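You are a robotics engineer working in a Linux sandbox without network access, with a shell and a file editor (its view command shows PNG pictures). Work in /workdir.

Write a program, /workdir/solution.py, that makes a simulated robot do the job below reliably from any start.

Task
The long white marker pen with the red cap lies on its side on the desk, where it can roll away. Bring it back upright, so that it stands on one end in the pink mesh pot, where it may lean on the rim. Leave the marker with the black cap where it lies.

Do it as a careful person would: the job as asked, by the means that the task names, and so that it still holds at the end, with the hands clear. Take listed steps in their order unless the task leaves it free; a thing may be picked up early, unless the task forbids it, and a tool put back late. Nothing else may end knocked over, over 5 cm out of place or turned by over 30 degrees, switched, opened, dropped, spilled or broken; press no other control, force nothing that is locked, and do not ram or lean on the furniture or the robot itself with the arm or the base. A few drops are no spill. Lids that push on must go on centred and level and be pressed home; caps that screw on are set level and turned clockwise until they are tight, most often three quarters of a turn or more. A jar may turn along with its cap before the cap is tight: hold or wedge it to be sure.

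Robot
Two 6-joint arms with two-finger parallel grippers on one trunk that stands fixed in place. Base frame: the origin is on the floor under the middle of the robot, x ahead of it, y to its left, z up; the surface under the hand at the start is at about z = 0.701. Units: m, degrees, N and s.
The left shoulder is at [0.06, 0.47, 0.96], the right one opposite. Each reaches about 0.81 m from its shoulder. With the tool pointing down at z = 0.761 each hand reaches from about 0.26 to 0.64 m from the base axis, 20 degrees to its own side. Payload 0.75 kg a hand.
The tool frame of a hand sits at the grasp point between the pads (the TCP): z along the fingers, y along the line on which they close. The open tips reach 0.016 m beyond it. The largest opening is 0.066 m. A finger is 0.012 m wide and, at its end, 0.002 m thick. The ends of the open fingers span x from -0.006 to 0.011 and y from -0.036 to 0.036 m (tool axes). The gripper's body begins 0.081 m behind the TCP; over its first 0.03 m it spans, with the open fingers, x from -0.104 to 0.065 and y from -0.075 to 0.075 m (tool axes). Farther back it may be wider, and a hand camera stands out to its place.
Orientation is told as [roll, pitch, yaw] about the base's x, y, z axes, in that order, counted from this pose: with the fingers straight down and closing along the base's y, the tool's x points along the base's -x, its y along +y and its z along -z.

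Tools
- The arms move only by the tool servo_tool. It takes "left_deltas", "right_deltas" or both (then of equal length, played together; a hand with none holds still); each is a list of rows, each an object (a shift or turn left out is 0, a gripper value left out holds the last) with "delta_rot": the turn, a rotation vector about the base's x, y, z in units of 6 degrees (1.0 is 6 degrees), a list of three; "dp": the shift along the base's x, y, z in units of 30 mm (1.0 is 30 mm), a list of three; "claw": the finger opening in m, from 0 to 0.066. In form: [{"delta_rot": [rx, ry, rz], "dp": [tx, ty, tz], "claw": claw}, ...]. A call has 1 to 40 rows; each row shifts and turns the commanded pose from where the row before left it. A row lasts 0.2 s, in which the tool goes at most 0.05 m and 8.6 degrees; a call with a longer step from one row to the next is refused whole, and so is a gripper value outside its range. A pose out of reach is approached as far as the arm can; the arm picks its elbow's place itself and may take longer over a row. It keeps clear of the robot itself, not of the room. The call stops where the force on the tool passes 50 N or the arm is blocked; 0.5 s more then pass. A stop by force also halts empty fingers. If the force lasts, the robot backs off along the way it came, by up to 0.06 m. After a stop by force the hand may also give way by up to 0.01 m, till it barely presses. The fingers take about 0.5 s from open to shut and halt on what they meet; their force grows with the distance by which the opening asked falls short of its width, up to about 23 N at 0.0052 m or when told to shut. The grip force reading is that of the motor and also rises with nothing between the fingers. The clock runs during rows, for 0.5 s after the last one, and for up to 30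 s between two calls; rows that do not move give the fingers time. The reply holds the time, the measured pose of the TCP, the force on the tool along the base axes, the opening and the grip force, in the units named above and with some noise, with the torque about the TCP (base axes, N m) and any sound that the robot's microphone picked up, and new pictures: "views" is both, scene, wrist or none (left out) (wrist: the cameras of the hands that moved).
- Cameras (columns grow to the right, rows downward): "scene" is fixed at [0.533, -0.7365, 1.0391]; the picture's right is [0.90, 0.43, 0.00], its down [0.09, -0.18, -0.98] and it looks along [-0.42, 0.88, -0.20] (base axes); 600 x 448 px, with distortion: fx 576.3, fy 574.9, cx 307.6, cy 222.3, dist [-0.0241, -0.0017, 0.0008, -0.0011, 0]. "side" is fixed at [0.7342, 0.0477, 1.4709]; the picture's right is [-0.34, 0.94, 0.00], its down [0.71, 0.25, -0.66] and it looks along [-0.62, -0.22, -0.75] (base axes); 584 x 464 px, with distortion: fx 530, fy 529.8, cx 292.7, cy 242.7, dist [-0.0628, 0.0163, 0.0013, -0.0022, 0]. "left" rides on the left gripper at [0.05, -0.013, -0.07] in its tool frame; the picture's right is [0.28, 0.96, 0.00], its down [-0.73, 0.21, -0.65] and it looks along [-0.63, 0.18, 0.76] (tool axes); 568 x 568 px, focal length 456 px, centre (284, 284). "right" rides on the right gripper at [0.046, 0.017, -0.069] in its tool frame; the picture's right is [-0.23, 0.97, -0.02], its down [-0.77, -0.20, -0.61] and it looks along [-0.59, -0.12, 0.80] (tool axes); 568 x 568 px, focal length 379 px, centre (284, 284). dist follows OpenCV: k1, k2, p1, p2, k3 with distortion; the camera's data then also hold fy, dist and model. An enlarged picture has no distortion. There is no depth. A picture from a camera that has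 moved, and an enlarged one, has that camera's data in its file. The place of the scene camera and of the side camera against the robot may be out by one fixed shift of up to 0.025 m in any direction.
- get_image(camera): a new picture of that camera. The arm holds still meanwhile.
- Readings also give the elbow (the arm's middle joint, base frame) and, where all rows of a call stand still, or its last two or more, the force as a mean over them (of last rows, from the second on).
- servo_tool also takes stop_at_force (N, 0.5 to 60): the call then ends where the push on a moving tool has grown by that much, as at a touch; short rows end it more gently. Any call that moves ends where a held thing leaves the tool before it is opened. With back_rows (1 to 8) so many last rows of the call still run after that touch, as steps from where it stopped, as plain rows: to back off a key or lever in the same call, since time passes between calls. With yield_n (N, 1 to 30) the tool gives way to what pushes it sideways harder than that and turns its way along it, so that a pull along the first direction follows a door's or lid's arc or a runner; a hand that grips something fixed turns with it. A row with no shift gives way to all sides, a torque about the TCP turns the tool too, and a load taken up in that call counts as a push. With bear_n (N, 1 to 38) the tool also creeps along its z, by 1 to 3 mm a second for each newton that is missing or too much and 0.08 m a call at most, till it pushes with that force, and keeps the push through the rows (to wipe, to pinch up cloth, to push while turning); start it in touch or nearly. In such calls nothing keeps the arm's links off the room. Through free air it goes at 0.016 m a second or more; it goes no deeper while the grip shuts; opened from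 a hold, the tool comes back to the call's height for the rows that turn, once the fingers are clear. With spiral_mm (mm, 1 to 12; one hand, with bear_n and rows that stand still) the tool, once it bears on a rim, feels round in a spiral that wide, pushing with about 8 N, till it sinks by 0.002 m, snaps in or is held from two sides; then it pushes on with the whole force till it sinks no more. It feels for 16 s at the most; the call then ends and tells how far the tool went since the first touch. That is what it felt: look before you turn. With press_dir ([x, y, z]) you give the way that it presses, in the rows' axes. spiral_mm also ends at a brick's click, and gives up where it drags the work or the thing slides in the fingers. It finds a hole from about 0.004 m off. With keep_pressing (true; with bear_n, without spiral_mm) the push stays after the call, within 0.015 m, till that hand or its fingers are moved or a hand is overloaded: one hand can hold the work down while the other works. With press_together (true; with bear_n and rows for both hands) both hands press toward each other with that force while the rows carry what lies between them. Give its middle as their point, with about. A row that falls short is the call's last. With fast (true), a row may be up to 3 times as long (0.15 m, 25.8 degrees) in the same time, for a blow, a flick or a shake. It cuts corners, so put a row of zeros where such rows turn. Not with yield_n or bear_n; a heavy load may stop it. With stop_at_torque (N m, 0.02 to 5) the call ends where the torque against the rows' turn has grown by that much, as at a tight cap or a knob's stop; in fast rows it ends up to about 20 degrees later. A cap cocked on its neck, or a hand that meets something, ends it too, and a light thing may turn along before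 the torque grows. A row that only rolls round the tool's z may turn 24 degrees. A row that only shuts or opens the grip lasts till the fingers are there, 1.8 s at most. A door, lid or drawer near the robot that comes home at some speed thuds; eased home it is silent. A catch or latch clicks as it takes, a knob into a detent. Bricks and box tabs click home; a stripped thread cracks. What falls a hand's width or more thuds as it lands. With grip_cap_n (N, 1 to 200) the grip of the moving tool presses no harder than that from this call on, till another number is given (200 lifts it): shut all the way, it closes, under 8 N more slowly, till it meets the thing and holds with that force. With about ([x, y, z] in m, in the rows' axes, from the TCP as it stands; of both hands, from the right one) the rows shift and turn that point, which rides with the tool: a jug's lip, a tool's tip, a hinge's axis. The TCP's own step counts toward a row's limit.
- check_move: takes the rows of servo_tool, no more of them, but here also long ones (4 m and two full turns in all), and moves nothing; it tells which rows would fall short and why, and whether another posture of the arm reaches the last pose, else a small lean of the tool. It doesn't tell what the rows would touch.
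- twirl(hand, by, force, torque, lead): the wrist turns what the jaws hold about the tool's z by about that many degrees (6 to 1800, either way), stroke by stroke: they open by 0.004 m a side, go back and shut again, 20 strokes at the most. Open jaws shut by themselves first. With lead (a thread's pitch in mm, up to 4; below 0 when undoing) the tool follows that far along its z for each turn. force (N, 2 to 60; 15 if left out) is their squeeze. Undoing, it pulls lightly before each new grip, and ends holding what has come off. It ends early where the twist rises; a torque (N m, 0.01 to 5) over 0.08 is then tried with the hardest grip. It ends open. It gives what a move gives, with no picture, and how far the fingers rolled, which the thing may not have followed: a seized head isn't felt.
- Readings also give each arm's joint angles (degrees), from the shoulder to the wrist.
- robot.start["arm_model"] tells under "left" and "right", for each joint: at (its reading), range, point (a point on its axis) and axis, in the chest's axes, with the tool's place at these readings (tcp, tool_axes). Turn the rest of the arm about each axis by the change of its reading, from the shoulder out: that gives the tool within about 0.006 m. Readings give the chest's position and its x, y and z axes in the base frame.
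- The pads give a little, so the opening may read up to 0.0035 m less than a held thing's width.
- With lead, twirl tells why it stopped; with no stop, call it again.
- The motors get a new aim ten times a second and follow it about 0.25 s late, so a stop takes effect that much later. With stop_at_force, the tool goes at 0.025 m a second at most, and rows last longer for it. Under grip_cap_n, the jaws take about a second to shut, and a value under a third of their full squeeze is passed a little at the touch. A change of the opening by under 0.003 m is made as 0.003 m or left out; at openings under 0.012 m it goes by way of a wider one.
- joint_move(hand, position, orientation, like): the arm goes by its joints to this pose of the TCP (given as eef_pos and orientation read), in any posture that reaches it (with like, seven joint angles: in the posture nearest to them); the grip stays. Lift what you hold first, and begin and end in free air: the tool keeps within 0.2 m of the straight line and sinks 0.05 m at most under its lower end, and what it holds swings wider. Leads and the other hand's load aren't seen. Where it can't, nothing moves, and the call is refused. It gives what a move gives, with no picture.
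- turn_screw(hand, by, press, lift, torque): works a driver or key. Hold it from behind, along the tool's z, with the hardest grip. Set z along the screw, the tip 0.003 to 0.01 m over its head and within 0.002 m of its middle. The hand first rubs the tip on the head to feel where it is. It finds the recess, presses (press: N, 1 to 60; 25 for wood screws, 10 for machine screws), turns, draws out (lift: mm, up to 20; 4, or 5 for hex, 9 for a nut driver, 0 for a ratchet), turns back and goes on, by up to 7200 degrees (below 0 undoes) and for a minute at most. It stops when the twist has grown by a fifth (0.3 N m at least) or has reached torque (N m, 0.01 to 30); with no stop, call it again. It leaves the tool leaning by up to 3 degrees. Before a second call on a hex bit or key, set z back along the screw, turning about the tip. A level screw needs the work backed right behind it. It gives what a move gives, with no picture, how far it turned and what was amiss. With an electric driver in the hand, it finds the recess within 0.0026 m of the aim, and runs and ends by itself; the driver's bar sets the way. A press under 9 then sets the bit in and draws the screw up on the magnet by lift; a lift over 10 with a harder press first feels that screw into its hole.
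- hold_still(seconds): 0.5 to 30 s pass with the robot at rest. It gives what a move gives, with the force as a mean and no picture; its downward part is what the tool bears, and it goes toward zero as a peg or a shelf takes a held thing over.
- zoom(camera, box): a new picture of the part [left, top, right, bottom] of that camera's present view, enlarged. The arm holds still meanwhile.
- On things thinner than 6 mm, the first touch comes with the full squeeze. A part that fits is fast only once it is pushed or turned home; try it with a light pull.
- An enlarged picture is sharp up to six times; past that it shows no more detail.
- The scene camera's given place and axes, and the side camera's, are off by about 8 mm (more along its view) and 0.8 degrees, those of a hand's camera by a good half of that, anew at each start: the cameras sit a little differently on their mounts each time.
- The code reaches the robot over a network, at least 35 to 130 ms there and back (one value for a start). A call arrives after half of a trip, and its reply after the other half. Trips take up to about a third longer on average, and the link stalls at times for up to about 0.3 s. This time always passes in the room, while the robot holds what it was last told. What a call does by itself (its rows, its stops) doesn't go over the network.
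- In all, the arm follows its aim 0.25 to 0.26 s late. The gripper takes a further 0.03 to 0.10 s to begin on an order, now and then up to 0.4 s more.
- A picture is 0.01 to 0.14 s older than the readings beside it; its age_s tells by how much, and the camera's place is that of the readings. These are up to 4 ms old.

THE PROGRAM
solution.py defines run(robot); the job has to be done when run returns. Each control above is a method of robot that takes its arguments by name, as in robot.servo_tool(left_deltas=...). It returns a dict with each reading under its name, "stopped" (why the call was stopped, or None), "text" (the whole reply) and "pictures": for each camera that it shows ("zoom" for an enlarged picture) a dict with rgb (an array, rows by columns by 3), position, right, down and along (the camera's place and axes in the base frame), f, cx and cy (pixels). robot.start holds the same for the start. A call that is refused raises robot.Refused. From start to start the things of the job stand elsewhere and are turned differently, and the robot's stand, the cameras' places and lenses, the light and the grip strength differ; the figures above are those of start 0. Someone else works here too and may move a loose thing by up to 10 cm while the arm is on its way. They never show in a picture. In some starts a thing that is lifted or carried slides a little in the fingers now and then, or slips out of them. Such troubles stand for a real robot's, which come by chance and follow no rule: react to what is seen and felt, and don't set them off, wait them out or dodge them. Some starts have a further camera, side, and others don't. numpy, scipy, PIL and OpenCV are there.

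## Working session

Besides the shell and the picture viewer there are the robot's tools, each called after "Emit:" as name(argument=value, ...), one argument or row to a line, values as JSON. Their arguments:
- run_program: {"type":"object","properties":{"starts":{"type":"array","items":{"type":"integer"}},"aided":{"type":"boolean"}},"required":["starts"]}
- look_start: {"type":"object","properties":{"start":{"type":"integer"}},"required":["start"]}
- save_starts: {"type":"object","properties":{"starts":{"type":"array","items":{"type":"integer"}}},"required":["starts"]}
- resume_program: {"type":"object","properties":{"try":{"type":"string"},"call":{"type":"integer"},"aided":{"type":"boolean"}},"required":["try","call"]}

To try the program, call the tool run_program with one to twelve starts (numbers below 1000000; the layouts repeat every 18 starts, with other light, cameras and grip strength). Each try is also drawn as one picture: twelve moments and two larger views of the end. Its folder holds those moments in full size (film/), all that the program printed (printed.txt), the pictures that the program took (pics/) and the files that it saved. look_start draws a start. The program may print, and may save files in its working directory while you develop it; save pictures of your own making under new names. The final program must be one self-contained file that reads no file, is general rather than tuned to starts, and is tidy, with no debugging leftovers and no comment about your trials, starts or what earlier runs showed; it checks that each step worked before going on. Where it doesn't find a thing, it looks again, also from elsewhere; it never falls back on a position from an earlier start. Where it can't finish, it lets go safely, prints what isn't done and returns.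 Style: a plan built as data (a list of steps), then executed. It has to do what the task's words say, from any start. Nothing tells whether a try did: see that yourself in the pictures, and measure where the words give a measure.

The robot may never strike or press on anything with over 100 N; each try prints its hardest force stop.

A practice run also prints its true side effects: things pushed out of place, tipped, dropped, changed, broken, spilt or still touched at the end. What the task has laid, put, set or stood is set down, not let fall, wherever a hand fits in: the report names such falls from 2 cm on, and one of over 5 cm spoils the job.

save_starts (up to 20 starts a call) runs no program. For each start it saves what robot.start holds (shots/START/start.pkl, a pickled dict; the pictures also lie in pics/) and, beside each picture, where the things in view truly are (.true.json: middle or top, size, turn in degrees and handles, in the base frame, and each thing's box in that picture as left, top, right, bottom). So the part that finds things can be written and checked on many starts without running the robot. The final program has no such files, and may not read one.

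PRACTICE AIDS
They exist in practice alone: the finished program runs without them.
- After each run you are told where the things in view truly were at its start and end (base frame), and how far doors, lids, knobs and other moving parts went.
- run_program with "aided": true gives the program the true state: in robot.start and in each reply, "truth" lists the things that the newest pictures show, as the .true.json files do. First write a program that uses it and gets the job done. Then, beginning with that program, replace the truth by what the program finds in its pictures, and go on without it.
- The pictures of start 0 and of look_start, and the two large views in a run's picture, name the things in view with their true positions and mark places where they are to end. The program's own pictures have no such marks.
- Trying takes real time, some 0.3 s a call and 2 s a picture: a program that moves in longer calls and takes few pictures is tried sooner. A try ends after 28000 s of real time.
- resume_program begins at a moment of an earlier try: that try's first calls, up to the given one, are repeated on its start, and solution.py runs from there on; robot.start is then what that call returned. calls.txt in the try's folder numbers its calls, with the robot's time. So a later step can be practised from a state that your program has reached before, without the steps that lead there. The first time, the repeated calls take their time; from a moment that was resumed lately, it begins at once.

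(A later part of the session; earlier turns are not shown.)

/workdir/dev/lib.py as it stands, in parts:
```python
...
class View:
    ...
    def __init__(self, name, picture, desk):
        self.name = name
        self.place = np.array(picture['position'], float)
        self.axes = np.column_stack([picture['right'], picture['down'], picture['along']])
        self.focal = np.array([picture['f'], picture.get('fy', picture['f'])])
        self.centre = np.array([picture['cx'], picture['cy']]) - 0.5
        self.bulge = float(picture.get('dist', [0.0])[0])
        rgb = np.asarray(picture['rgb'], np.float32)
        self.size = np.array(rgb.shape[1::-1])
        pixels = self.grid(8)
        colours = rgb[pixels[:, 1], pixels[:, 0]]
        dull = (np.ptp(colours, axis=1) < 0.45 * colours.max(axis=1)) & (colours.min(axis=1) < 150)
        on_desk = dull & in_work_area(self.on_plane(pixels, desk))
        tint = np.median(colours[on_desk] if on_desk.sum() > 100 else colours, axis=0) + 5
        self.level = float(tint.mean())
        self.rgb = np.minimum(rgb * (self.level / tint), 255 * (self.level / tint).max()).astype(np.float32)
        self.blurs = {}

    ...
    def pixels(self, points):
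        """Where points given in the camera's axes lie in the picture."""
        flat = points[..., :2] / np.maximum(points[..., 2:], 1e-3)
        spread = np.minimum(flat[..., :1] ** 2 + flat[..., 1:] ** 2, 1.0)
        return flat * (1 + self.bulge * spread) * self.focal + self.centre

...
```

View /workdir/dev/m1.png

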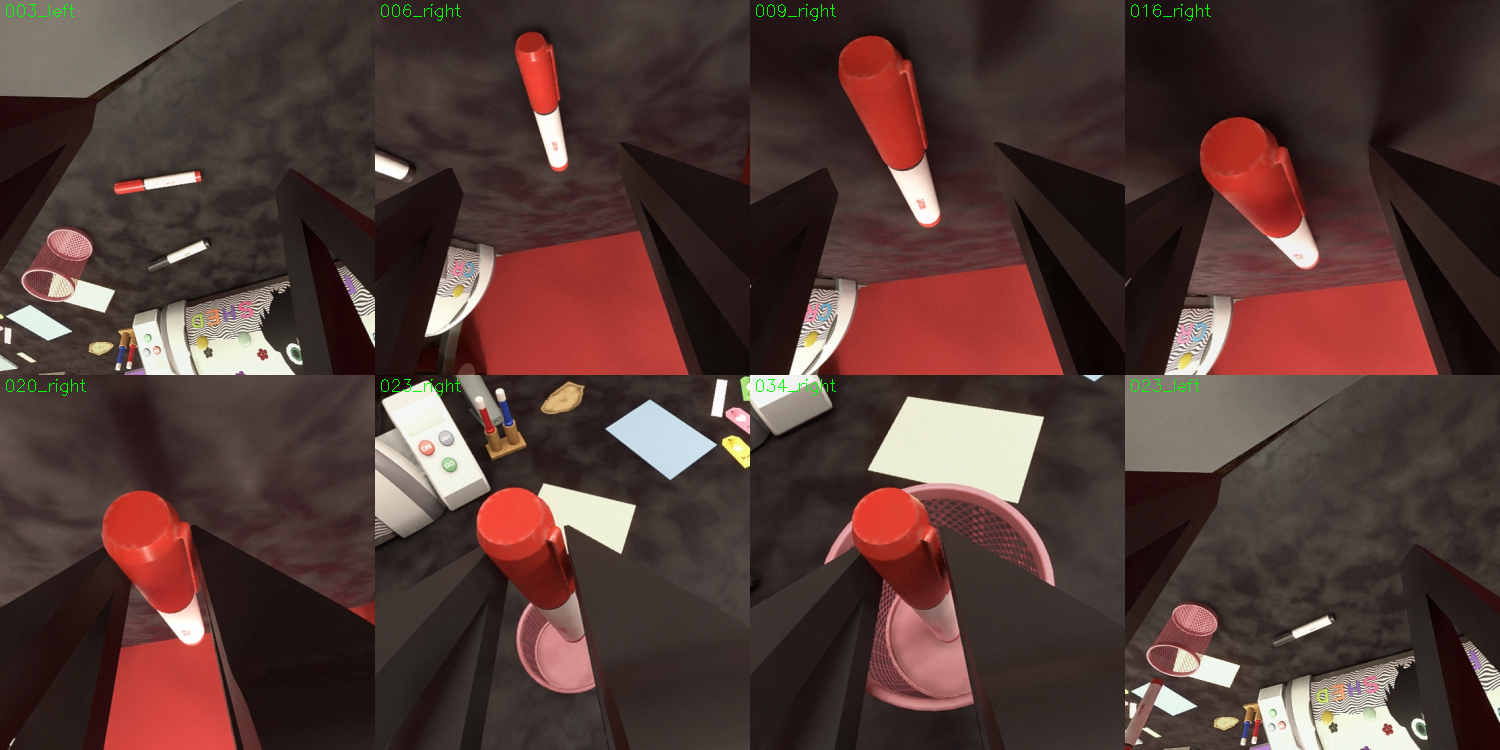

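```bash
cd /workdir && mkdir -p src && python3 - <<'E'
import pickle
L=pickle.load(open('/workdir/runs/005_start0/log.pkl','rb'))
for n,kw,r in L:
    if n in('get_image','hold_still'): print(n,[k for k in r], r['text'][:80].replace('\n','|'))
E
cat > src/a_head.py <<'E'
"""Stands the red-capped marker upright in the pink mesh pot.

Each round surveys the desk, builds a plan (a list of steps) and executes it. Every step checks
its own result; after a setback the hands are made safe and the next round starts from what is seen.
Lengths are in metres and angles in radians, in the base frame, unless stated otherwise.
"""
import itertools
from dataclasses import dataclass, replace
from typing import Callable

import cv2
import numpy as np
from scipy import ndimage
from scipy.optimize import least_squares
from scipy.spatial.transform import Rotation

UP = np.array([0.0, 0.0, 1.0])
FLAT = np.array([1.0, 1.0, 0.0])
ROUNDS = 12

# Shapes, in marker lengths. The marker's axis runs from its plug (0) to its cap (1).
PLUG_END, BARREL_END, CAP_START = 0.063, 0.615, 0.63
PLUG_RADIUS, BARREL_RADIUS, CAP_RADIUS = 0.054, 0.059, 0.066
POT_RADIUS, POT_HEIGHT, POT_WALL = 0.295, 0.727, 0.025
POT_RIM, POT_FOOT, POT_FLOOR = 0.045, 0.06, 0.032

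# The hand as balls (x, y, z, radius) in the tool frame; a finger's y counts from its pad.
FINGER_BALLS = [(0.002, 0.003, 0.008, 0.008), (0, 0.007, -0.01, 0.013),
                (0, 0.012, -0.032, 0.02), (0, 0.015, -0.055, 0.028)]
BODY_BALLS = [(x, y, -0.085, 0.022) for x in (-0.02, 0.02) for y in (-0.055, 0, 0.055)] + [
    (0.052, 0.013, -0.075, 0.018), (0.052, -0.013, -0.075, 0.018), (-0.093, 0, -0.122, 0.032),
    (-0.05, 0, -0.125, 0.02), (0, 0, -0.115, 0.035), (0, 0, -0.16, 0.035), (0, 0, -0.2, 0.04)]
FINGER_TIP = np.array([[-0.004, 0, 0.016], [0.009, 0, 0.016]])
FINGER_ROOT = np.array([[x, y, -0.05] for x in (-0.028, 0.028) for y in (0.002, 0.03)])
WIDE, ASTRIDE, LOOSE = 0.066, 0.05, 0.042

# The beam that carries the arms: its front edge, its middle height and half its thickness.
BEAM_FRONT, BEAM_HEIGHT, BEAM_HALF = 0.18, 0.803, 0.03


class Setback(Exception):
    """A step did not have the result that it was meant to have."""


# ---------------------------------------------------------------- geometry

def unit(v):
    return v / (np.linalg.norm(v, axis=-1, keepdims=True) + 1e-12)


def ramp(value, low, high):
    return np.clip((value - low) / (high - low), 0.0, 1.0)


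def heading(angle):
    return np.array([np.cos(angle), np.sin(angle), 0.0])


def headings(count):
    return [heading(angle) for angle in np.linspace(0, 2 * np.pi, count, endpoint=False)]


def angle_between(a, b):
    return np.arccos(np.clip(a @ b, -1.0, 1.0))


def turn(vector):
    return cv2.Rodrigues(np.asarray(vector, float))[0]


def turn_vector(matrix):
    return Rotation.from_matrix(matrix).as_rotvec()


def about_y(angle):
    c, s = np.cos(angle), np.sin(angle)
    return np.array([[c, 0, s], [0, 1, 0], [-s, 0, c]])


def about_z(angle):
    c, s = np.cos(angle), np.sin(angle)
    return np.array([[c, -s, 0], [s, c, 0], [0, 0, 1]])


def frame(first, second=None):
    """Right-handed axes (columns) along the first direction and as near as can be to the second."""
    if second is None:
        second = np.eye(3)[np.abs(first).argmin()]
    second = unit(second - (second @ first) * first)
    return np.column_stack([first, second, np.cross(first, second)])


def tool_axes(orientation):
    return Rotation.from_euler('xyz', orientation, degrees=True).as_matrix() @ np.diag([-1.0, 1.0, -1.0])


E
cat > src/b_arm.py <<'E'
# ---------------------------------------------------------------- arms

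class Arm:
    """One arm: its kinematics, its latest readings and its moves."""

    JOINTS = [0, 1, 3, 4, 5, 6]

    def __init__(self, robot, name):
        self.robot, self.name = robot, name
        model, chest = robot.start['arm_model'][name], np.array(robot.start['chest position'])
        self.shoulder, elbow, wrist = np.array(model['point'])[[1, 3, 5]] + chest
        self.upper, self.fore = np.linalg.norm(elbow - self.shoulder), np.linalg.norm(wrist - elbow)
        self.hand = np.linalg.norm(model['tcp'] + chest - wrist)
        mirror = np.sign(model['axis'][0][2])
        self.signs = np.array([mirror, 1, 1, mirror, 1, mirror])
        self.limits = np.sort(np.radians(model['range'])[self.JOINTS] * self.signs[:, None], axis=1)
        posture, out = np.radians(model['at'])[self.JOINTS] * self.signs, elbow - self.shoulder
        self.crook = np.arctan2(out @ heading(posture[0]), out[2]) - posture[1]
        self.read(robot.start)
        self.aim = self.place, self.axes

    def read(self, reply):
        self.place = np.array(reply[self.name + '_eef_pos'], float)
        self.axes = tool_axes(reply[self.name + '_orientation'])
        self.posture = np.radians(reply[self.name + '_joint angles'])[self.JOINTS] * self.signs
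        self.width = reply[self.name + '_width']

    def forward(self, q):
        """The tool's place and axes, the elbow and the wrist in a posture."""
        waist = about_z(q[0])
        elbow = self.shoulder + self.upper * (waist @ about_y(q[1] + self.crook))[:, 2]
        fore = waist @ about_y(q[1] + q[2])
        wrist = elbow + self.fore * fore[:, 2]
        axes = fore @ about_z(q[3]) @ about_y(q[4]) @ about_z(q[5])
        return wrist + self.hand * axes[:, 2], axes, elbow, wrist

    def inverse(self, place, axes, spare=0.07):
        """The posture for a tool pose, or None where a joint would have less than spare left."""
        wrist = place - self.hand * axes[:, 2] - self.shoulder
        cosine = (wrist @ wrist - self.upper ** 2 - self.fore ** 2) / (2 * self.upper * self.fore)
        if abs(cosine) >= np.cos(6 * spare):
            return None
        bend, waist = np.arccos(cosine), np.arctan2(wrist[1], wrist[0])
        lean = (np.arctan2(np.hypot(*wrist[:2]), wrist[2])
                - np.arctan2(self.fore * np.sin(bend), self.upper + self.fore * cosine))
        rest = (about_z(waist) @ about_y(lean + bend)).T @ axes
        q = np.array([waist, lean - self.crook, bend + self.crook, np.arctan2(rest[1, 2], rest[0, 2]),
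                      np.arccos(np.clip(rest[2, 2], -1, 1)), np.arctan2(rest[2, 1], -rest[2, 0])])
        return q if self.room(q) > spare else None

    def room(self, q):
        """How far the joints are from their ends, a straight wrist counting as an end."""
        return min((q - self.limits[:, 0]).min(), (self.limits[:, 1] - q).min(), q[4] - 0.25)

    def balls(self, q, width):
        """Centres and radii of balls that cover fingers (tips first), hand and forearm."""
        place, axes, elbow, wrist = self.forward(q)
        hand = np.array([(x, side * (width / 2 + y), z, radius) for x, y, z, radius in FINGER_BALLS
                         for side in (1, -1)] + BODY_BALLS)
        forearm = wrist + np.outer(np.arange(1, 7) / 6, elbow - wrist)
        return np.vstack([place + hand[:, :3] @ axes.T, forearm]), np.append(hand[:, 3], np.full(6, 0.04))

    def play(self, poses, claw=None):
        """Leads the commanded pose through the given poses, one row each."""
        rows = []
        for place, axes in poses:
            rows.append({'dp': ((place - self.aim[0]) / 0.03).tolist(),
                         'delta_rot': (np.degrees(turn_vector(axes @ self.aim[1].T)) / 6).tolist()})
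            self.aim = place, axes
        if claw is not None:
            rows[0]['claw'] = claw
        for first in range(0, len(rows), 40):
            try:
                reply = self.robot.servo_tool(**{self.name + '_deltas': rows[first:first + 40]})
            except self.robot.Refused as refusal:
                self.aim = self.place, self.axes
                raise Setback(f'a move was refused: {refusal}') from refusal
            self.read(reply)
            if reply['stopped'] or 'out of reach' in reply['text']:
                self.aim = self.place, self.axes
            if reply['stopped']:
                raise Setback(reply['stopped'])

    def shift(self, offset, twist=np.zeros(3), pace=0.02):
        """Moves the commanded pose along a straight line."""
        count = int(max(np.linalg.norm(offset) / pace, np.linalg.norm(twist) / 0.1)) + 1
        place, axes = self.aim
        self.play([(place + part * offset, turn(part * twist) @ axes) for part in np.arange(1, count + 1) / count])

    def follow(self, postures, pace=0.035, claw=None):
        """Goes by the joints through the given postures, shedding the lag of the soft joints on the way."""
        poses = []
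        for start, end in itertools.pairwise([self.posture] + postures):
            for count in itertools.count(int(np.abs(end - start).max() / 0.17) + 2):
                leg = [self.forward(q)[:2] for q in np.linspace(start, end, count + 1)]
                if all(np.linalg.norm(b[0] - a[0]) < pace and np.linalg.norm(turn_vector(b[1] @ a[1].T)) < 0.125
                       for a, b in itertools.pairwise(leg)):
                    break
            poses += leg[1:]
        lag, twist = self.aim[0] - self.place, turn_vector(self.aim[1] @ self.axes.T)
        poses += poses[-1:] * (int(max(np.linalg.norm(lag) / 0.01, np.linalg.norm(twist) / 0.02)) + 1 - len(poses))
        left = np.linspace(1, 0, len(poses) + 1)[1:]
        self.play([(place + part * lag, turn(part * twist) @ axes) for (place, axes), part in zip(poses, left)], claw)

    def set_jaws(self, opening):
        self.play([self.aim] * 3, opening)

    def feel_down(self, depth):
        """Sinks in small steps until the tool stalls on something, then takes the push off again."""
        lowest = self.place[2] - depth
        while self.place[2] > lowest:
            before = self.place[2]
            self.shift(-0.003 * UP)
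            if before - self.place[2] < 0.0008:
                self.shift(0.007 * UP)
                return True
        return False

    def rise(self, height):
        """Lifts the tool by a height as read, making up for the joints' friction."""
        goal = self.place[2] + height
        for _ in range(3):
            self.shift((goal - self.place[2] + 0.015) * UP)
            if self.place[2] > goal - 0.015:
                return
        raise Setback(f'the {self.name} hand does not rise')


E
cat > src/c_vis.py <<'E'
# ---------------------------------------------------------------- pictures

def redness(c):
    return c[..., 0] - np.maximum(c[..., 1], c[..., 2])


def whiteness(c):
    return np.minimum(c[..., 1], c[..., 2])


def pinkness(c):
    return c[..., 0] - c[..., 1]


class View:
    """One picture with its camera's geometry, its colours balanced on the dark desk."""

    def __init__(self, name, picture, desk, arm=None):
        self.name = name
        self.given_place = self.place = np.array(picture['position'], float)
        self.given_axes = self.axes = np.column_stack([picture['right'], picture['down'], picture['along']])
        self.pivot = arm.place if arm else self.place
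        self.focal = np.array([picture['f'], picture.get('fy', picture['f'])], np.float32)
        self.centre = np.array([picture['cx'], picture['cy']], np.float32) - 0.5
        self.bulge = float(picture.get('dist', [0.0])[0])
        rgb = np.asarray(picture['rgb'], np.float32)
        self.size = np.array(rgb.shape[1::-1])
        self.open = np.pad(np.ones(self.size[::-1] - 4, np.uint8), 2)
        if arm:
            self.mask_fingers(arm)
        pixels = self.grid(8)
        colours = rgb[pixels[:, 1], pixels[:, 0]]
        rays = self.rays(pixels) @ self.axes.T
        spots = self.place + rays * (desk - self.place[2]) / np.minimum(rays[:, 2:], -1e-3)
        on_desk = ((np.abs(spots[:, :2] - [0.45, 0]) < [0.35, 0.6]).all(1) & (self.open[pixels[:, 1], pixels[:, 0]] > 0)
                   & (np.ptp(colours, axis=1) < 0.45 * colours.max(1)) & (colours.min(1) < 150))
        tint = np.median(colours[on_desk] if on_desk.sum() > 100 else colours, axis=0) + 5
        self.level = float(tint.mean())
        self.rgb = rgb * (self.level / tint)
        self.blurs = {}

    def mask_fingers(self, arm):
        for side in (1, -1):
            corners = (np.vstack([FINGER_TIP, FINGER_ROOT]) + [0, arm.width / 2, 0]) * [1, side, 1]
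            outline = self.pixels(self.local(arm.place + corners @ arm.axes.T))
            cv2.fillConvexPoly(self.open, cv2.convexHull(outline.astype(np.int32)), 0)

    def grid(self, step):
        return np.mgrid[0:self.size[0]:step, 0:self.size[1]:step].reshape(2, -1).T

    def local(self, points):
        return (points - self.place) @ self.axes

    def pixels(self, points):
        """Where points given in the camera's axes lie in the picture."""
        flat = points[..., :2] / np.maximum(points[..., 2:], 1e-3)
        spread = np.minimum(flat[..., :1] ** 2 + flat[..., 1:] ** 2, 1.0)
        return flat * (1 + self.bulge * spread) * self.focal + self.centre

    def rays(self, pixels):
        flat = (pixels - self.centre) / self.focal
        flat = flat / (1 + self.bulge * (flat ** 2).sum(-1, keepdims=True))
        return unit(np.concatenate([flat, np.ones_like(flat[..., :1])], -1))

    def sample(self, image, points, mode=cv2.INTER_LINEAR):
        """An image's values at a table of points in the camera's axes; zero outside the picture."""
        return cv2.remap(image, np.clip(self.pixels(points), -9, 9999).astype(np.float32), None, mode)

    def shows(self, points):
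        return self.sample(self.open, points, cv2.INTER_NEAREST) > 0

    def blurred(self, sigma):
        grade = max(round(2 * np.log2(sigma)), -1)
        if grade not in self.blurs:
            self.blurs[grade] = cv2.GaussianBlur(self.rgb, (0, 0), 2 ** (grade / 2))
        return self.blurs[grade]

    def edge(self, contrast):
        """How much of an edge a difference in colour is, up to 1."""
        return np.maximum(contrast / (np.abs(contrast) + 10 + 0.3 * self.level), -0.1)

    def red(self, c):
        return ramp(redness(c) / (c[..., 0] + 25), 0.2, 0.42)

    def white(self, c):
        bright = ramp(whiteness(c), 1.2 * min(self.level, 110), 2.0 * min(self.level, 110))
        return bright * ramp(whiteness(c) / (c[..., 0] + 1), 0.5, 0.72)

    def pink(self, c):
        bluish = (c[..., 2] - c[..., 1]) / (np.abs(pinkness(c)) + 10)
        return ramp(pinkness(c) / (c[..., 0] + 25), 0.04, 0.14) * ramp(bluish, -0.5, -0.2)

    def bare(self):
        """Where the picture shows nothing but the dark desk."""
        rgb = self.blurred(1.0)
        return (rgb.mean(2) < 1.6 * self.level) & (np.ptp(rgb, axis=2) < 8 + 0.3 * self.level)


def facing_frames(feet, axes):
    """For each pose three rows: sideways, toward the camera, along the axis."""
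    side = unit(np.cross(-feet, axes))
    return np.stack([side, np.cross(axes, side), axes], 1)


def marker_match(view, image, feet, axes, gap):
    """How well a marker in each pose (camera axes, marker lengths) explains the picture."""
    frames = facing_frames(feet, axes)
    eye = -(frames @ feet[..., None])

    def points(side, toward, along):
        return feet[:, None] + np.stack(np.broadcast_arrays(side, toward, along), -1).astype(np.float32) @ frames

    def edge(quality, inner, outer):
        contrast = quality(view.sample(image, inner)) - quality(view.sample(image, outer))
        return np.where(view.shows(inner) & view.shows(outer), view.edge(contrast), 0.25).mean(1)

    def flanks(quality, radius, along):
        sides, along = np.repeat([1, -1], len(along)), np.tile(along, 2)
        return edge(quality, points(sides * (radius - gap), 0, along), points(sides * (radius + gap), 0, along))

    def across(quality, radius, along, way, is_end=False):
        slant = np.arctan2(way * (eye[:, 2] - along), eye[:, 1])
        half = -np.sign(slant) if is_end else 1
        side, toward = np.array([-0.6, 0, 0.6]), half * np.array([0.8, 1, 0.8])
        out, on = -half * gap * np.sin(slant), way * gap * np.cos(slant)
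        return edge(quality, points((radius - out) * side, (radius - out) * toward, along - on),
                    points((radius + out) * side, (radius + out) * toward, along + on))

    def share(likeness, radius, along):
        spots = points(radius * np.resize([0.4, -0.4], len(along)), 0.9 * radius, along)
        return np.where(view.shows(spots), likeness(view.sample(image, spots)), 0.4).mean(1)

    barrel, cap = np.linspace(0.1, 0.57, 7), np.linspace(0.66, 0.94, 5)
    edges = (3 * flanks(whiteness, BARREL_RADIUS, barrel) + 2 * flanks(redness, CAP_RADIUS, cap)
             + across(whiteness, BARREL_RADIUS, BARREL_END, 1) + across(whiteness, BARREL_RADIUS, PLUG_END, -1)
             + across(redness, CAP_RADIUS, CAP_START, -1) + across(redness, PLUG_RADIUS, 0.0, -1, True)
             + across(redness, 0.88 * CAP_RADIUS, 0.997, 1, True)) / 10
    reds = 0.8 * share(view.red, CAP_RADIUS, cap) + 0.2 * share(view.red, PLUG_RADIUS, np.full(2, 0.03))
    return edges * share(view.white, BARREL_RADIUS, barrel) * np.sqrt(reds)


def pot_match(view, image, feet, axes, gap):
    """How well a pot in each pose (camera axes, marker lengths) explains the picture."""
    frames = facing_frames(feet, axes)
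    radial = np.array(headings(20), np.float32) @ frames
    foot, axis = feet[:, None], axes[:, None]
    sight = unit(foot + 0.5 * POT_HEIGHT * axis)
    outward = unit(radial - (radial * sight).sum(-1, keepdims=True) * sight)
    near = (-(radial * foot).sum(-1, keepdims=True) > POT_RADIUS).astype(np.float32)

    def edge(inner, outer):
        a, b = view.sample(image, inner), view.sample(image, outer)
        contrast = np.maximum(pinkness(a) - pinkness(b), 0.6 * (a[..., 0] - b[..., 0]))
        shown = view.shows(inner) & view.shows(outer)
        return np.where(shown, view.edge(contrast), 0.15).mean(1), np.where(shown, view.pink(a), 0.45).mean(1)

    rim = foot + POT_RADIUS * radial + (POT_HEIGHT - POT_RIM * near) * axis
    mouth = foot + (POT_RADIUS - POT_WALL) * radial + (POT_HEIGHT - POT_RIM * (1 - near)) * axis
    base = foot + POT_RADIUS * radial + POT_FOOT * (1 - near) * axis
    sides = np.repeat([1, -1], 4)[:, None] * frames[:, :1]
    wall = foot + (POT_RADIUS - 0.01) * sides + np.tile(np.linspace(0.15, 0.6, 4), 2)[:, None] * axis
    within = min(gap, 0.5 * POT_WALL) * outward
    parts = [edge(rim - within, rim + gap * outward), edge(mouth + within, mouth - gap * outward),
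             edge(base - gap * outward, base + gap * outward), edge(wall - gap * sides, wall + gap * sides)]
    edges, pink = np.tensordot([0.33, 0.22, 0.3, 0.15], parts, 1)
    return edges * ramp(pink, 0.1, 0.6)


def marker_seeds(view, span):
    """Pixels where red meets white, strongest first; span is a marker's length in pixels."""
    sigma = float(np.clip(0.04 * span, 1.0, 12.0))
    rgb = view.blurred(0.7)
    meeting = cv2.GaussianBlur(view.red(rgb), (0, 0), sigma) * cv2.GaussianBlur(view.white(rgb), (0, 0), sigma)
    rows, columns = np.nonzero((meeting == ndimage.maximum_filter(meeting, int(3 * sigma))) & (meeting > 0.01))
    return np.column_stack([columns, rows])[np.argsort(-meeting[rows, columns])]


def pot_seeds(view, span):
    """Pixels in pink surroundings; span is a marker's length in pixels."""
    pink = cv2.blur(view.pink(view.blurred(1.5)), (int(0.45 * span),) * 2)
    pixels = view.grid(max(int(0.055 * span), 2))
    return pixels[pink[pixels[:, 1], pixels[:, 0]] > 0.25]


@dataclass(frozen=True)
class Shape:
    """How a thing is searched for. Anchors are the places along its axis that seeds may mark."""
    length: float
    match: Callable
    seeds: Callable
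    anchors: tuple
    most_seeds: int
    coarse_gap: float
    weak_score: float
    sure_score: float


MARKER = Shape(1.0, marker_match, marker_seeds, (BARREL_END, PLUG_END), 16, 0.035, 0.25, 0.55)
POT = Shape(POT_HEIGHT, pot_match, pot_seeds, (POT_HEIGHT / 2,), 4000, 0.05, 0.24, 0.42)


@dataclass
class Guess:
    """Where a thing may be: its middle within reach of a place, its axis at an angle to a pole."""
    shape: Shape
    state: str
    middle: np.ndarray
    reach: tuple
    pole: np.ndarray
    angle: float
    play: float

    def directions(self):
        local = [[np.cos(tilt), *(np.sin(tilt) * spoke[:2])]
                 for tilt in self.angle + np.arange(0, 2 * self.play, 0.16)
                 for spoke in headings(int(50 * np.sin(tilt)) + 1)]
        return local @ frame(self.pole).T


@dataclass
class Sighting:
    """A shape fitted to one picture: the ends of its axis, in the camera's axes and marker lengths."""
    view: View
    shape: Shape
    ends: np.ndarray
    score: float

    def axis(self):
        return self.view.axes @ unit(self.ends[1] - self.ends[0])

    def middle(self, length):
        return self.view.place + self.view.axes @ self.ends.mean(0) * length


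def first_poses(view, guess, length, doubt):
    """Middles and axes (camera axes, marker lengths) worth trying for a guess."""
    shape, directions = guess.shape, guess.directions() @ view.axes
    distance = np.linalg.norm(guess.middle - view.place)
    rays = view.rays(shape.seeds(view, view.focal[0] * length / distance)) @ view.axes.T
    factors = np.exp(0.11 * np.arange(-round(doubt / 0.11), round(doubt / 0.11) + 1))
    middles = [view.local(guess.middle) / length + 0 * directions]
    for anchor in shape.anchors:
        offset = anchor - shape.length / 2
        expected = guess.middle + offset * length * np.cos(guess.angle) * guess.pole - view.place
        scaled = rays / guess.reach
        spots = rays * np.maximum(scaled @ (expected / guess.reach) / (scaled ** 2).sum(1), 0.04)[:, None]
        slack = np.add(guess.reach, abs(offset) * length + 0.1 * distance)
        spots = spots[np.linalg.norm((spots - expected) / slack, axis=1) < 1][:shape.most_seeds] @ view.axes / length
        middles.append((spots[:, None, None] * factors[:, None, None] - offset * directions).reshape(-1, 3))
    middles = np.concatenate(middles)
    return middles, np.tile(directions, (len(middles) // len(directions), 1))


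def find(view, guess, length, doubt):
    """The fits of a guessed thing to one picture; doubt is the relative doubt about its distance."""
    shape, pole = guess.shape, guess.pole @ view.axes

    def rate(middles, axes, gap, span):
        feet = (middles - shape.length / 2 * axes).astype(np.float32)
        askew = (angle_between(axes, pole) - guess.angle) / guess.play
        return shape.match(view, view.blurred(gap * span / 2), feet, axes.astype(np.float32), gap) - 0.01 * askew ** 2

    def refine(middle, axis):
        random = np.random.default_rng(0)
        span = view.focal[0] / np.linalg.norm(middle)
        fine = float(np.clip(1.3 / span, 0.008, shape.coarse_gap))
        poses = np.append(middle, axis) + random.normal(size=(200, 6)) * np.repeat([0.03, 0.08], 3)
        poses[:, :3] += np.outer(random.normal(size=200), 0.07 * middle)
        for gap in np.geomspace(shape.coarse_gap, fine, 8).tolist() + [fine] * 5:
            poses[:, 3:] = unit(poses[:, 3:])
            scores = rate(poses[:, :3], poses[:, 3:], gap, span)
            elite = poses[np.argsort(-scores)[:30]]
            mean = elite.mean(0)
            poses = mean + 1.2 * random.normal(size=(200, 30)) @ (elite - mean) / np.sqrt(30)
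        # Blur makes a bright thing look a few pixels larger, and so nearer, than it is.
        ends = mean[:3] * (1 + 2.0 / span) + np.outer([-0.5, 0.5], unit(mean[3:])) * shape.length
        return Sighting(view, shape, ends, float(scores.max()))

    middles, axes = first_poses(view, guess, length, doubt)
    span = view.focal[0] / np.median(np.linalg.norm(middles, axis=1))
    scores = np.concatenate([rate(middles[i:i + 2000], axes[i:i + 2000], shape.coarse_gap, span)
                             for i in range(0, len(axes), 2000)])
    found, least = [], max(0.6 * scores.max(), 0.35 * shape.weak_score)
    while len(found) < 3 and scores.max() > least:
        best = scores.argmax()
        found.append(refine(middles[best], axes[best]))
        scores[np.linalg.norm(np.cross(unit(middles), middles[best]), axis=1) < 0.12] = 0
    return [sighting for sighting in found if sighting.score > shape.weak_score]


def agree(a, b, length, doubt):
    """Whether two sightings can be of the same thing."""
    spread = np.zeros((3, 3))
    for sighting in (a, b):
        sight = sighting.middle(length) - sighting.view.place
        spread += (0.4 * doubt) ** 2 * np.outer(sight, sight) + 0.022 ** 2 * np.eye(3)
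    apart = a.middle(length) - b.middle(length)
    return apart @ np.linalg.solve(spread, apart) < 7 and angle_between(a.axis(), b.axis()) < 0.6


def best_supported(views, guesses, length, doubt):
    """The guess that the pictures bear out best and the sightings that agree on it, if convincing."""
    best, most = (None, []), 1.0
    for guess in guesses:
        found = [find(view, guess, length, doubt) for view in views]
        for leader in itertools.chain(*found):
            fitting = [[s for s in in_view if agree(leader, s, length, doubt)] for in_view in found]
            group = [max(in_view, key=lambda s: s.score) for in_view in fitting if in_view]
            weak, sure = guess.shape.weak_score, guess.shape.sure_score
            support = sum((s.score - weak) / (sure - weak) for s in group)
            if support > most:
                best, most = (guess, group), support
    return best


E
cat > src/d_belief.py <<'E'
# ---------------------------------------------------------------- what is where

@dataclass
class Thing:
    """A thing as located: its state, the ends of its axis (plug and cap, or foot and mouth)."""
    state: str
    ends: np.ndarray

    @property
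    def middle(self):
        return self.ends.mean(0)

    @property
    def axis(self):
        return unit(self.ends[1] - self.ends[0])


class Calibration:
    """A running estimate of the desk's height, the marker's length and each camera's error.

    A camera's error is a turn and a shift of what carries it, and a shift on its mount. For a hand,
    the first two also tell how far its true pose is from its readings; they fade as the posture changes.
    """

    def __init__(self, cameras, arms):
        self.arms = {arm.name: arm for arm in arms}
        self.postures = {arm.name: arm.posture for arm in arms}
        self.slots = {name: 2 + 9 * i + np.arange(9) for i, name in enumerate(cameras)}
        hand, fixed = [0.04] * 3 + [0.004] * 3 + [0.003] * 3, [0.01] * 3 + [0.002] * 3 + [0.005, 0.005, 0.01]
        self.spread = np.concatenate([[0.08, 0.015]] + [hand if name in self.arms else fixed for name in cameras])
        self.mean = np.append([0.75, 0.135], np.zeros(9 * len(cameras)))
        self.cov = np.diag(self.spread ** 2)
        for i in range(3, 6):
            shared = [slots[i] for name, slots in self.slots.items() if name not in self.arms]
            self.cov[np.ix_(shared, shared)] += 0.011 ** 2

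    @property
    def desk(self):
        return self.mean[0]

    @property
    def length(self):
        return self.mean[1]

    @property
    def doubt(self):
        return 0.17 + 1.5 * np.sqrt(self.cov[1, 1]) / self.length

    def true_pose(self, arm, state=None):
        error = (self.mean if state is None else state)[self.slots[arm.name]]
        return arm.place + error[3:6], turn(error[:3]) @ arm.axes

    def camera_pose(self, view, state=None):
        error = (self.mean if state is None else state)[self.slots[view.name]]
        twist = turn(error[:3])
        place = view.pivot + error[3:6] + twist @ (view.given_place - view.pivot + view.given_axes @ error[6:])
        return place, twist @ view.given_axes

    def age(self):
        """Loosens the estimate for what has moved since the last look."""
        kept = np.ones_like(self.mean)
        for name, arm in self.arms.items():
            kept[self.slots[name][:6]] = np.exp(-np.linalg.norm(arm.posture - self.postures[name]) / 3)
            self.postures[name] = arm.posture
        self.mean = self.mean * kept
        self.cov = self.cov * np.outer(kept, kept) + np.diag((1 - kept ** 2 + 0.0004) * self.spread ** 2)

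    def touched_desk(self, arm):
        """Takes in that this hand's fingertips are on the desk."""
        self.age()
        place, axes = self.true_pose(arm)
        tips = place[2] + (FINGER_TIP @ axes[2]).min() - abs(axes[2, 1]) * arm.width / 2
        row = np.zeros_like(self.mean)
        row[0], row[self.slots[arm.name][5]] = 1, -1
        gain = self.cov @ row / (row @ self.cov @ row + 0.0012 ** 2)
        self.mean = self.mean + gain * (tips - self.desk)
        self.cov = self.cov - np.outer(gain, row @ self.cov)

    def misfit(self, state, ends, sighting):
        """How far a thing's ends are from where a picture shows them, in standard deviations."""
        view, seen = sighting.view, sighting.ends
        place, axes = self.camera_pose(view, state)
        ends = (ends - place) @ axes / state[1]
        far = np.linalg.norm(seen, axis=1)
        sideways = (0.006 / far + 0.8 / view.focal[0]) * np.where(view.shows(seen[None])[0], 1, 4)
        depth = np.log(np.linalg.norm(ends, axis=1).mean() / far.mean()) / (0.015 + 2 * far.mean() / view.focal[0])
        vague = 1 + max(sighting.shape.sure_score + 0.03 - sighting.score, 0) / 0.07
        return np.append((unit(ends) - unit(seen)) / sideways[:, None], depth) / vague

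    def strain(self, state, ends, guess, grip):
        """How far a thing's ends are from what its state allows, in standard deviations."""
        desk, length = state[:2]
        size = [(np.linalg.norm(ends[1] - ends[0]) - guess.shape.length * length) / 0.0003]
        if guess.state == 'standing':
            return np.append(size, [*(ends[1] - ends[0])[:2] / 0.0005, (ends[0, 2] - desk) / 0.0005])
        if guess.state == 'lying':
            return np.append(size, (ends[:, 2] - desk - np.array([BARREL_RADIUS, CAP_RADIUS]) * length) / 0.001)
        if guess.state == 'held':
            place, axes = self.true_pose(grip.arm, state)
            free, held = (ends[::grip.end] - place) @ axes
            return np.concatenate([size, (held - grip.tip + length * grip.way) / [0.008, 0.002, 0.008],
                                   (free - grip.tip) / [0.02, 0.005, 0.02]])
        return np.append(size, (ends.mean(0) - guess.middle) / 0.05)

    def locate(self, findings, grip):
        """Fits the things and the calibration to the sightings, leaving out those that do not fit."""
        count = len(self.mean)
        whiten = np.linalg.inv(np.linalg.cholesky(self.cov))

        def residuals(state):
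            parts = [whiten @ (state[:count] - self.mean)]
            for ends, (guess, group) in zip(state[count:].reshape(-1, 2, 3), findings):
                parts.append(self.strain(state, ends, guess, grip))
                for sighting in group:
                    misfit = self.misfit(state, ends, sighting)
                    parts.append(misfit / (1 + misfit @ misfit / 16) ** 0.25)
            return np.concatenate(parts)

        state = [self.mean]
        for guess, group in findings:
            best = max(group, key=lambda s: s.score)
            half = best.axis() * guess.shape.length * self.length / 2
            state += [best.middle(self.length) - half, best.middle(self.length) + half]
        state = np.concatenate(state)
        while True:
            fit = least_squares(residuals, state, x_scale='jac', ftol=1e-4, max_nfev=40)
            state, places = fit.x, fit.x[count:].reshape(-1, 2, 3)
            misfits = [(np.linalg.norm(self.misfit(state, ends, sighting)), group, i)
                       for ends, (_, group) in zip(places, findings) if len(group) > 1
                       for i, sighting in enumerate(group)]
            worst, group, i = max(misfits, key=lambda m: m[0], default=(0, None, None))
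            if worst < 6:
                break
            del group[i]
        self.mean, self.cov = state[:count], np.linalg.inv(fit.jac.T @ fit.jac)[:count, :count]
        return [Thing(guess.state, ends) for ends, (guess, _) in zip(places, findings)]


class Clutter:
    """What else stands on the desk, carved out of the pictures.

    Space is free where some camera sees bare desk through it, and so is all that lies above it.
    """

    CELL, CORNER, COUNTS, TALLEST = 0.01, np.array([0.1, -0.75]), (80, 150, 30), 20

    def __init__(self, views, arms, calibration, marker, pot):
        self.origin = np.append(self.CORNER, calibration.desk + self.CELL / 2)
        cells = self.origin + self.CELL * np.moveaxis(np.indices(self.COUNTS[:2] + (self.TALLEST,)), 0, -1)
        seen, free = np.zeros((2,) + cells.shape[:3], bool)
        for view in views:
            points = view.local(cells).reshape(self.COUNTS[0], -1, 3)
            shown = view.sample(self.unhidden(view, arms), points, cv2.INTER_NEAREST) > 0
            margin = view.sample(cv2.distanceTransform(view.bare().astype(np.uint8), cv2.DIST_L2, 3), points)
            seen |= shown.reshape(seen.shape)
            free |= (shown & (margin * points[..., 2] / view.focal[0] > 0.008)).reshape(seen.shape)
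        ground, length = cells[:, :, 0], calibration.length
        along = np.clip((ground - marker.ends[0]) @ marker.axis, 0, length)[..., None]
        free[np.linalg.norm(ground - marker.ends[0] - along * marker.axis, axis=2) < 0.03] = True
        at_pot = np.linalg.norm(ground - pot.ends[0], axis=2) < POT_RADIUS * length + 0.025
        solid = np.zeros(self.COUNTS, bool)
        solid[..., :self.TALLEST] = np.logical_and.accumulate(~free, axis=2) & (seen[..., 0] & ~at_pot)[..., None]
        solid[..., 0] = solid[..., 1]
        self.distances = ndimage.distance_transform_edt(~solid) * self.CELL
        self.elbowroom = ndimage.distance_transform_edt(free[..., 0] & (ground[..., 0] > BEAM_FRONT + 0.06)) * self.CELL

    @staticmethod
    def unhidden(view, arms):
        mask = view.open.copy()
        for arm in arms:
            if arm.name != view.name:
                for centre, radius in zip(*arm.balls(arm.posture, arm.width)):
                    point = view.local(centre)
                    if point[2] > 0.05:
                        size = int((radius + 0.01) * view.focal[0] / point[2])
                        cv2.circle(mask, view.pixels(point).astype(int).tolist(), size, 0, -1)
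        return mask

    def distance(self, points):
        return ndimage.map_coordinates(self.distances, ((points - self.origin) / self.CELL).T, order=1, mode='nearest')

    def bare_around(self, points):
        """How far the desk is seen to be bare around each point."""
        return ndimage.map_coordinates(self.elbowroom, ((points - self.origin) / self.CELL).T[:2], order=1)


class World:
    """The arms and what is known of the things at present."""

    def __init__(self, robot):
        self.robot = robot
        self.arms = [Arm(robot, 'left'), Arm(robot, 'right')]
        self.cameras = [name for name in ('scene', 'side') if name in robot.start['pictures']] + ['left', 'right']
        self.calibration = Calibration(self.cameras, self.arms)
        self.marker = self.pot = self.clutter = self.grip = None
        self.views = []

    def other(self, arm):
        return self.arms[arm is self.arms[0]]

    def look(self, marker_guesses, pot_guesses, cameras=None):
        """Takes new pictures and returns the marker and the pot as located in them, or None for each."""
        calibration, self.views = self.calibration, []
        reply = self.robot.hold_still(seconds=0.5)
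        for arm in self.arms:
            arm.read(reply)
        calibration.age()
        pictures = {name: self.robot.get_image(camera=name)['pictures'][name] for name in cameras or self.cameras}
        for name, picture in pictures.items():
            self.views.append(View(name, picture, calibration.desk, calibration.arms.get(name)))
        self.place_cameras()
        pot = best_supported(self.views, pot_guesses, calibration.length, calibration.doubt)
        if callable(marker_guesses):
            marker_guesses = marker_guesses(pot[1])
        marker = best_supported(self.views, marker_guesses, calibration.length, calibration.doubt)
        findings = [finding for finding in (marker, pot) if finding[1]]
        things = calibration.locate(findings, self.grip) if findings else []
        self.place_cameras()
        marker, pot = (things.pop(0) if group else None for _, group in (marker, pot))
        self.marker, self.pot = marker or self.marker, pot or self.pot
        return marker, pot

    def place_cameras(self):
        for view in self.views:
            view.place, view.axes = self.calibration.camera_pose(view)

    def risk(self, arm, posture, width, grip=None, wanted=0.03):
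        """A cost for coming nearer than wanted to the desk, the beam, the pot or other things."""
        centres, radii = arm.balls(posture, width)
        desk, length = self.calibration.desk, self.calibration.length
        if grip:
            place, axes = arm.forward(posture)[:2]
            marker = place + (grip.tip - np.outer([0.05, 0.3, 0.55], grip.way) * length) @ axes.T
            centres, radii = np.vstack([centres, marker]), np.append(radii, [0.01] * 3)
        beam = np.hypot(np.maximum(centres[:, 0] - BEAM_FRONT, 0),
                        np.maximum(np.abs(centres[:, 2] - BEAM_HEIGHT) - BEAM_HALF, 0))
        off = centres - self.pot.ends[1]
        pot = np.hypot(np.maximum(np.hypot(off[:, 0], off[:, 1]) - POT_RADIUS * length, 0), np.maximum(off[:, 2], 0))
        gaps = np.array([(beam - radii).min(), (pot - radii).min() + 0.01, (centres[:, 2] - desk - radii)[6:].min() + 0.015,
                         (self.clutter.distance(centres) - radii).min() + 0.008])
        return 8 * float((np.maximum(1 - gaps / wanted, 0) ** 2).sum())

    def crowding(self, arm, posture, other_postures):
        """A cost for coming near the other arm in any of the given postures."""
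        centres, radii = arm.balls(posture, WIDE)
        gap = np.inf
        for other in other_postures:
            others, sizes = self.other(arm).balls(other, WIDE)
            gap = min(gap, (np.linalg.norm(centres[:, None] - others, axis=2) - radii[:, None] - sizes).min())
        return 8 * max(1 - gap / 0.07, 0) ** 2


E
cat > src/e_plan.py <<'E'
# ---------------------------------------------------------------- choosing grips and ways

HOVER = 0.1
ABOVE_RIM = 0.06


@dataclass
class Grip:
    """How a hand holds the marker.

    end is 1 where the cap's end is in the hand and -1 for the plug's; tip is the free end and way the
    direction to it, both in the tool frame.
    """
    arm: Arm
    end: int
    tip: np.ndarray
    way: np.ndarray

    def tool_pose(self, tip, way, closing):
        """The tool pose that puts the free end at tip, pointing along way, the jaws along closing."""
        axes = frame(way, closing) @ frame(self.way, np.array([0.0, 1.0, 0.0])).T
        return tip - axes @ self.tip, axes

    def level_pose(self, marker):
        """The tool pose at which the held marker lies as the given one does."""
        way = -self.end * unit(marker.axis * FLAT)
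        return self.tool_pose(marker.ends[::self.end][0], way, np.sign(self.way[0]) * np.cross(way, UP))

    def approach(self, axes):
        """The side to come from so that the hand's camera has the marker in view."""
        return UP if self.way[0] > 0 else -axes[:, 2]

    def held_ends(self, place, axes, length):
        return (place + np.array([self.tip, self.tip - length * self.way]) @ axes.T)[::self.end]


@dataclass
class Option:
    """A way to do part of the job, its cost and the postures above and at its goal."""
    cost: float
    grip: Grip = None
    above: np.ndarray = None
    at: np.ndarray = None


NO_OPTION = Option(np.inf)


def cheapest(options):
    return min(options, key=lambda option: option.cost, default=NO_OPTION)


def grips(world, leans, insets):
    """Grips with the fingers leaning along the marker, inset from one end, each with a cost."""
    length = world.calibration.length
    for arm, end, facing, lean, inset in itertools.product(world.arms, (1, -1), (-1, 1), leans, insets):
        way = np.array([facing * np.cos(lean), 0, np.sin(lean)])
        down = np.array([-facing * np.sin(lean), 0, np.cos(lean)])
        pad = FINGER_TIP.mean(0) * [1, 0, 0]
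        pad[2] = ((FINGER_TIP @ down).max() - BARREL_RADIUS * length - pad @ down) / down[2]
        yield Option(1.5 * (facing > 0) + 0.8 * (end < 0) + 3 * abs(lean - leans[0]) + 10 * abs(inset - insets[0]),
                     Grip(arm, end, pad + (length - inset) * way, way))


def descent(world, grip, pose, offset, width):
    """The option of coming to a tool pose from an offset."""
    arm, (place, axes) = grip.arm, pose
    at = arm.inverse(place, axes)
    above = None if at is None else arm.inverse(place + offset, axes)
    if above is None or np.abs(above - at).max() > 1.2:
        return NO_OPTION
    cramped = max(1 - min(arm.room(at), arm.room(above)) / 0.25, 0)
    return Option(world.risk(arm, at, width) + world.risk(arm, above, width) + 4 * cramped ** 2, grip, above, at)


def level_option(world, grip, marker):
    """The option of taking up, or laying down, a marker that lies as given."""
    pose = grip.level_pose(marker)
    return descent(world, grip, pose, HOVER * grip.approach(pose[1]), ASTRIDE)


def pot_options(world, grip):
    """The options of lowering the marker into the pot, with the hand on any side of it."""
    length = world.calibration.length
    floor, drop = world.pot.ends[0] + POT_FLOOR * length * UP, (POT_HEIGHT * length + ABOVE_RIM) * UP
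    options = [descent(world, grip, grip.tool_pose(floor, -UP, closing), drop, LOOSE) for closing in headings(48)]
    return [option for option in options if option.grip]


def nearest_option(options, posture):
    return cheapest(replace(option, cost=option.cost + 0.6 * np.abs(option.above - posture).max()) for option in options)


def direct_way(world, marker, pot_ways):
    """The best pick of a lying marker by a hand that can also stand it in the pot, and that placing."""
    best = NO_OPTION, NO_OPTION
    for choice, options in pot_ways:
        pick = level_option(world, choice.grip, marker)
        if pick.grip:
            placing = nearest_option(options, pick.above)
            pick.cost += choice.cost + placing.cost
            if pick.cost < best[0].cost:
                best = pick, placing
    return best


def resting_places(world):
    """Poses in which the marker could lie on bare desk, the roomiest places only, each with a cost."""
    length = world.calibration.length
    height = world.calibration.desk + BARREL_RADIUS * length
    spots = np.array(list(itertools.product(np.arange(0.3, 0.55, 0.04), np.arange(-0.24, 0.25, 0.04), [height])))
    spots = spots[np.linalg.norm((spots - world.pot.middle) * FLAT, axis=1) > length]
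    spots = spots[np.argsort(0.25 * np.abs(spots[:, 1]) - np.minimum(world.clutter.bare_around(spots), 0.09))[:30]]
    for spot, axis in itertools.product(spots, headings(12)):
        line = spot + np.outer(np.linspace(-0.5, 0.5, 5), axis) * length
        room = world.clutter.bare_around(line).min()
        if room > 0.02:
            yield 6 * max(1 - room / 0.07, 0), Thing('lying', line[[0, -1]])


def relay_way(world, pot_ways):
    """The best pick and laying down that bring the marker to where there is a direct way."""
    picks = []
    for choice in grips(world, (0.17, 0.0, 0.35, 0.52), (0.4 * world.calibration.length, 0.022)):
        pick = level_option(world, choice.grip, world.marker)
        if pick.grip:
            picks.append(replace(pick, cost=pick.cost + choice.cost))
    picks = sorted(picks, key=lambda option: option.cost)[:6]
    places = [(cost + direct_way(world, place, pot_ways)[0].cost, place) for cost, place in resting_places(world)]
    best = NO_OPTION, NO_OPTION
    for pick, (cost, place) in itertools.product(picks, sorted(places, key=lambda entry: entry[0])[:40]):
        laying = level_option(world, pick.grip, place)
        if laying.grip:
            cost += pick.cost + nearest_option([laying], pick.above).cost
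            if cost < best[0].cost:
                best = replace(pick, cost=cost), laying
    return best


def lookout(arm, target, height, back=0.25, swing=0.0):
    """A posture in which the hand's camera looks at a target from some way back, or None."""
    facing = about_z(swing) @ unit((target - arm.shoulder) * FLAT)
    place = (target - back * facing) * FLAT + height * UP
    tilt = np.clip(np.arctan2(back + 0.05, height + 0.07 - target[2]) - 0.6, 0, 0.5)
    axes = np.column_stack([-facing, np.cross(UP, facing), -UP]) @ about_y(-tilt)
    return arm.inverse(place, axes) if place[0] > 0.15 else None


def watch_post(world, arm, target, busy):
    """A lookout on a target for the idle arm, clear of the other arm's busy postures."""
    options = []
    for back, swing, height in itertools.product((0.25, 0.32, 0.4, 0.5), (0, 0.4, -0.4, 0.8, -0.8), (0.3, 0.38)):
        posture = lookout(arm, target, world.calibration.desk + height, back, swing)
        if posture is not None:
            cost = world.crowding(arm, posture, busy) + world.risk(arm, posture, WIDE, wanted=0.06)
            options.append(Option(cost + 4 * back + abs(swing) + 3 * height, at=posture))
    return cheapest(options).at


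def route(world, arm, goal):
    """Postures that lead to a goal, over a hump where the plain way comes too near something."""
    def raised(posture, height):
        place, axes = arm.forward(posture)[:2]
        higher = arm.inverse(place + height * UP, axes, 0.02)
        if higher is None or np.abs(higher - posture).max() > 1.0:
            higher = posture - [0, height / np.linalg.norm((place - arm.shoulder) * FLAT), 0, 0, 0, 0]
        return higher

    def cost(postures):
        total = 0.0
        for start, end in itertools.pairwise([arm.posture] + postures):
            span = np.abs((end - start) * [1, 1, 1, 0.4, 0.4, 0.4]).max()
            samples = np.linspace(start, end, int(span / 0.05) + 2)
            total += span * np.mean([0.3 + world.risk(arm, q, arm.width, held, 0.05)
                                     + world.crowding(arm, q, [world.other(arm).posture]) for q in samples])
        return total

    if world.clutter is None:
        return [goal]
    held = world.grip if world.grip and world.grip.arm is arm else None
    ways = [[goal]]
    for height in (0.04, 0.08, 0.14):
        first, middle, last = (raised(q, height) for q in np.linspace(arm.posture, goal, 3))
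        ways += [[middle, goal], [first, goal], [last, goal], [first, last, goal]]
    return min(ways, key=cost)


E
cat > src/f_steps.py <<'E'
# ---------------------------------------------------------------- guesses

def lying_near(middle, reach):
    return Guess(MARKER, 'lying', middle, reach, UP, np.pi / 2, 0.07)


def pot_near(middle, reach):
    return Guess(POT, 'standing', middle, reach, UP, 0.0, 0.06)


def look_at_lying(world, cameras=None):
    """Looks for the lying marker, and the pot, about where they were."""
    marker, _ = world.look([lying_near(world.marker.middle, NEARBY)], [pot_near(world.pot.middle, NEARBY)], cameras)
    if marker is None:
        raise Setback('the marker is not seen where it was')
    return marker


def look_at_held(world):
    """Looks at the marker in the hand and at the pot, and brings the grip up to date."""
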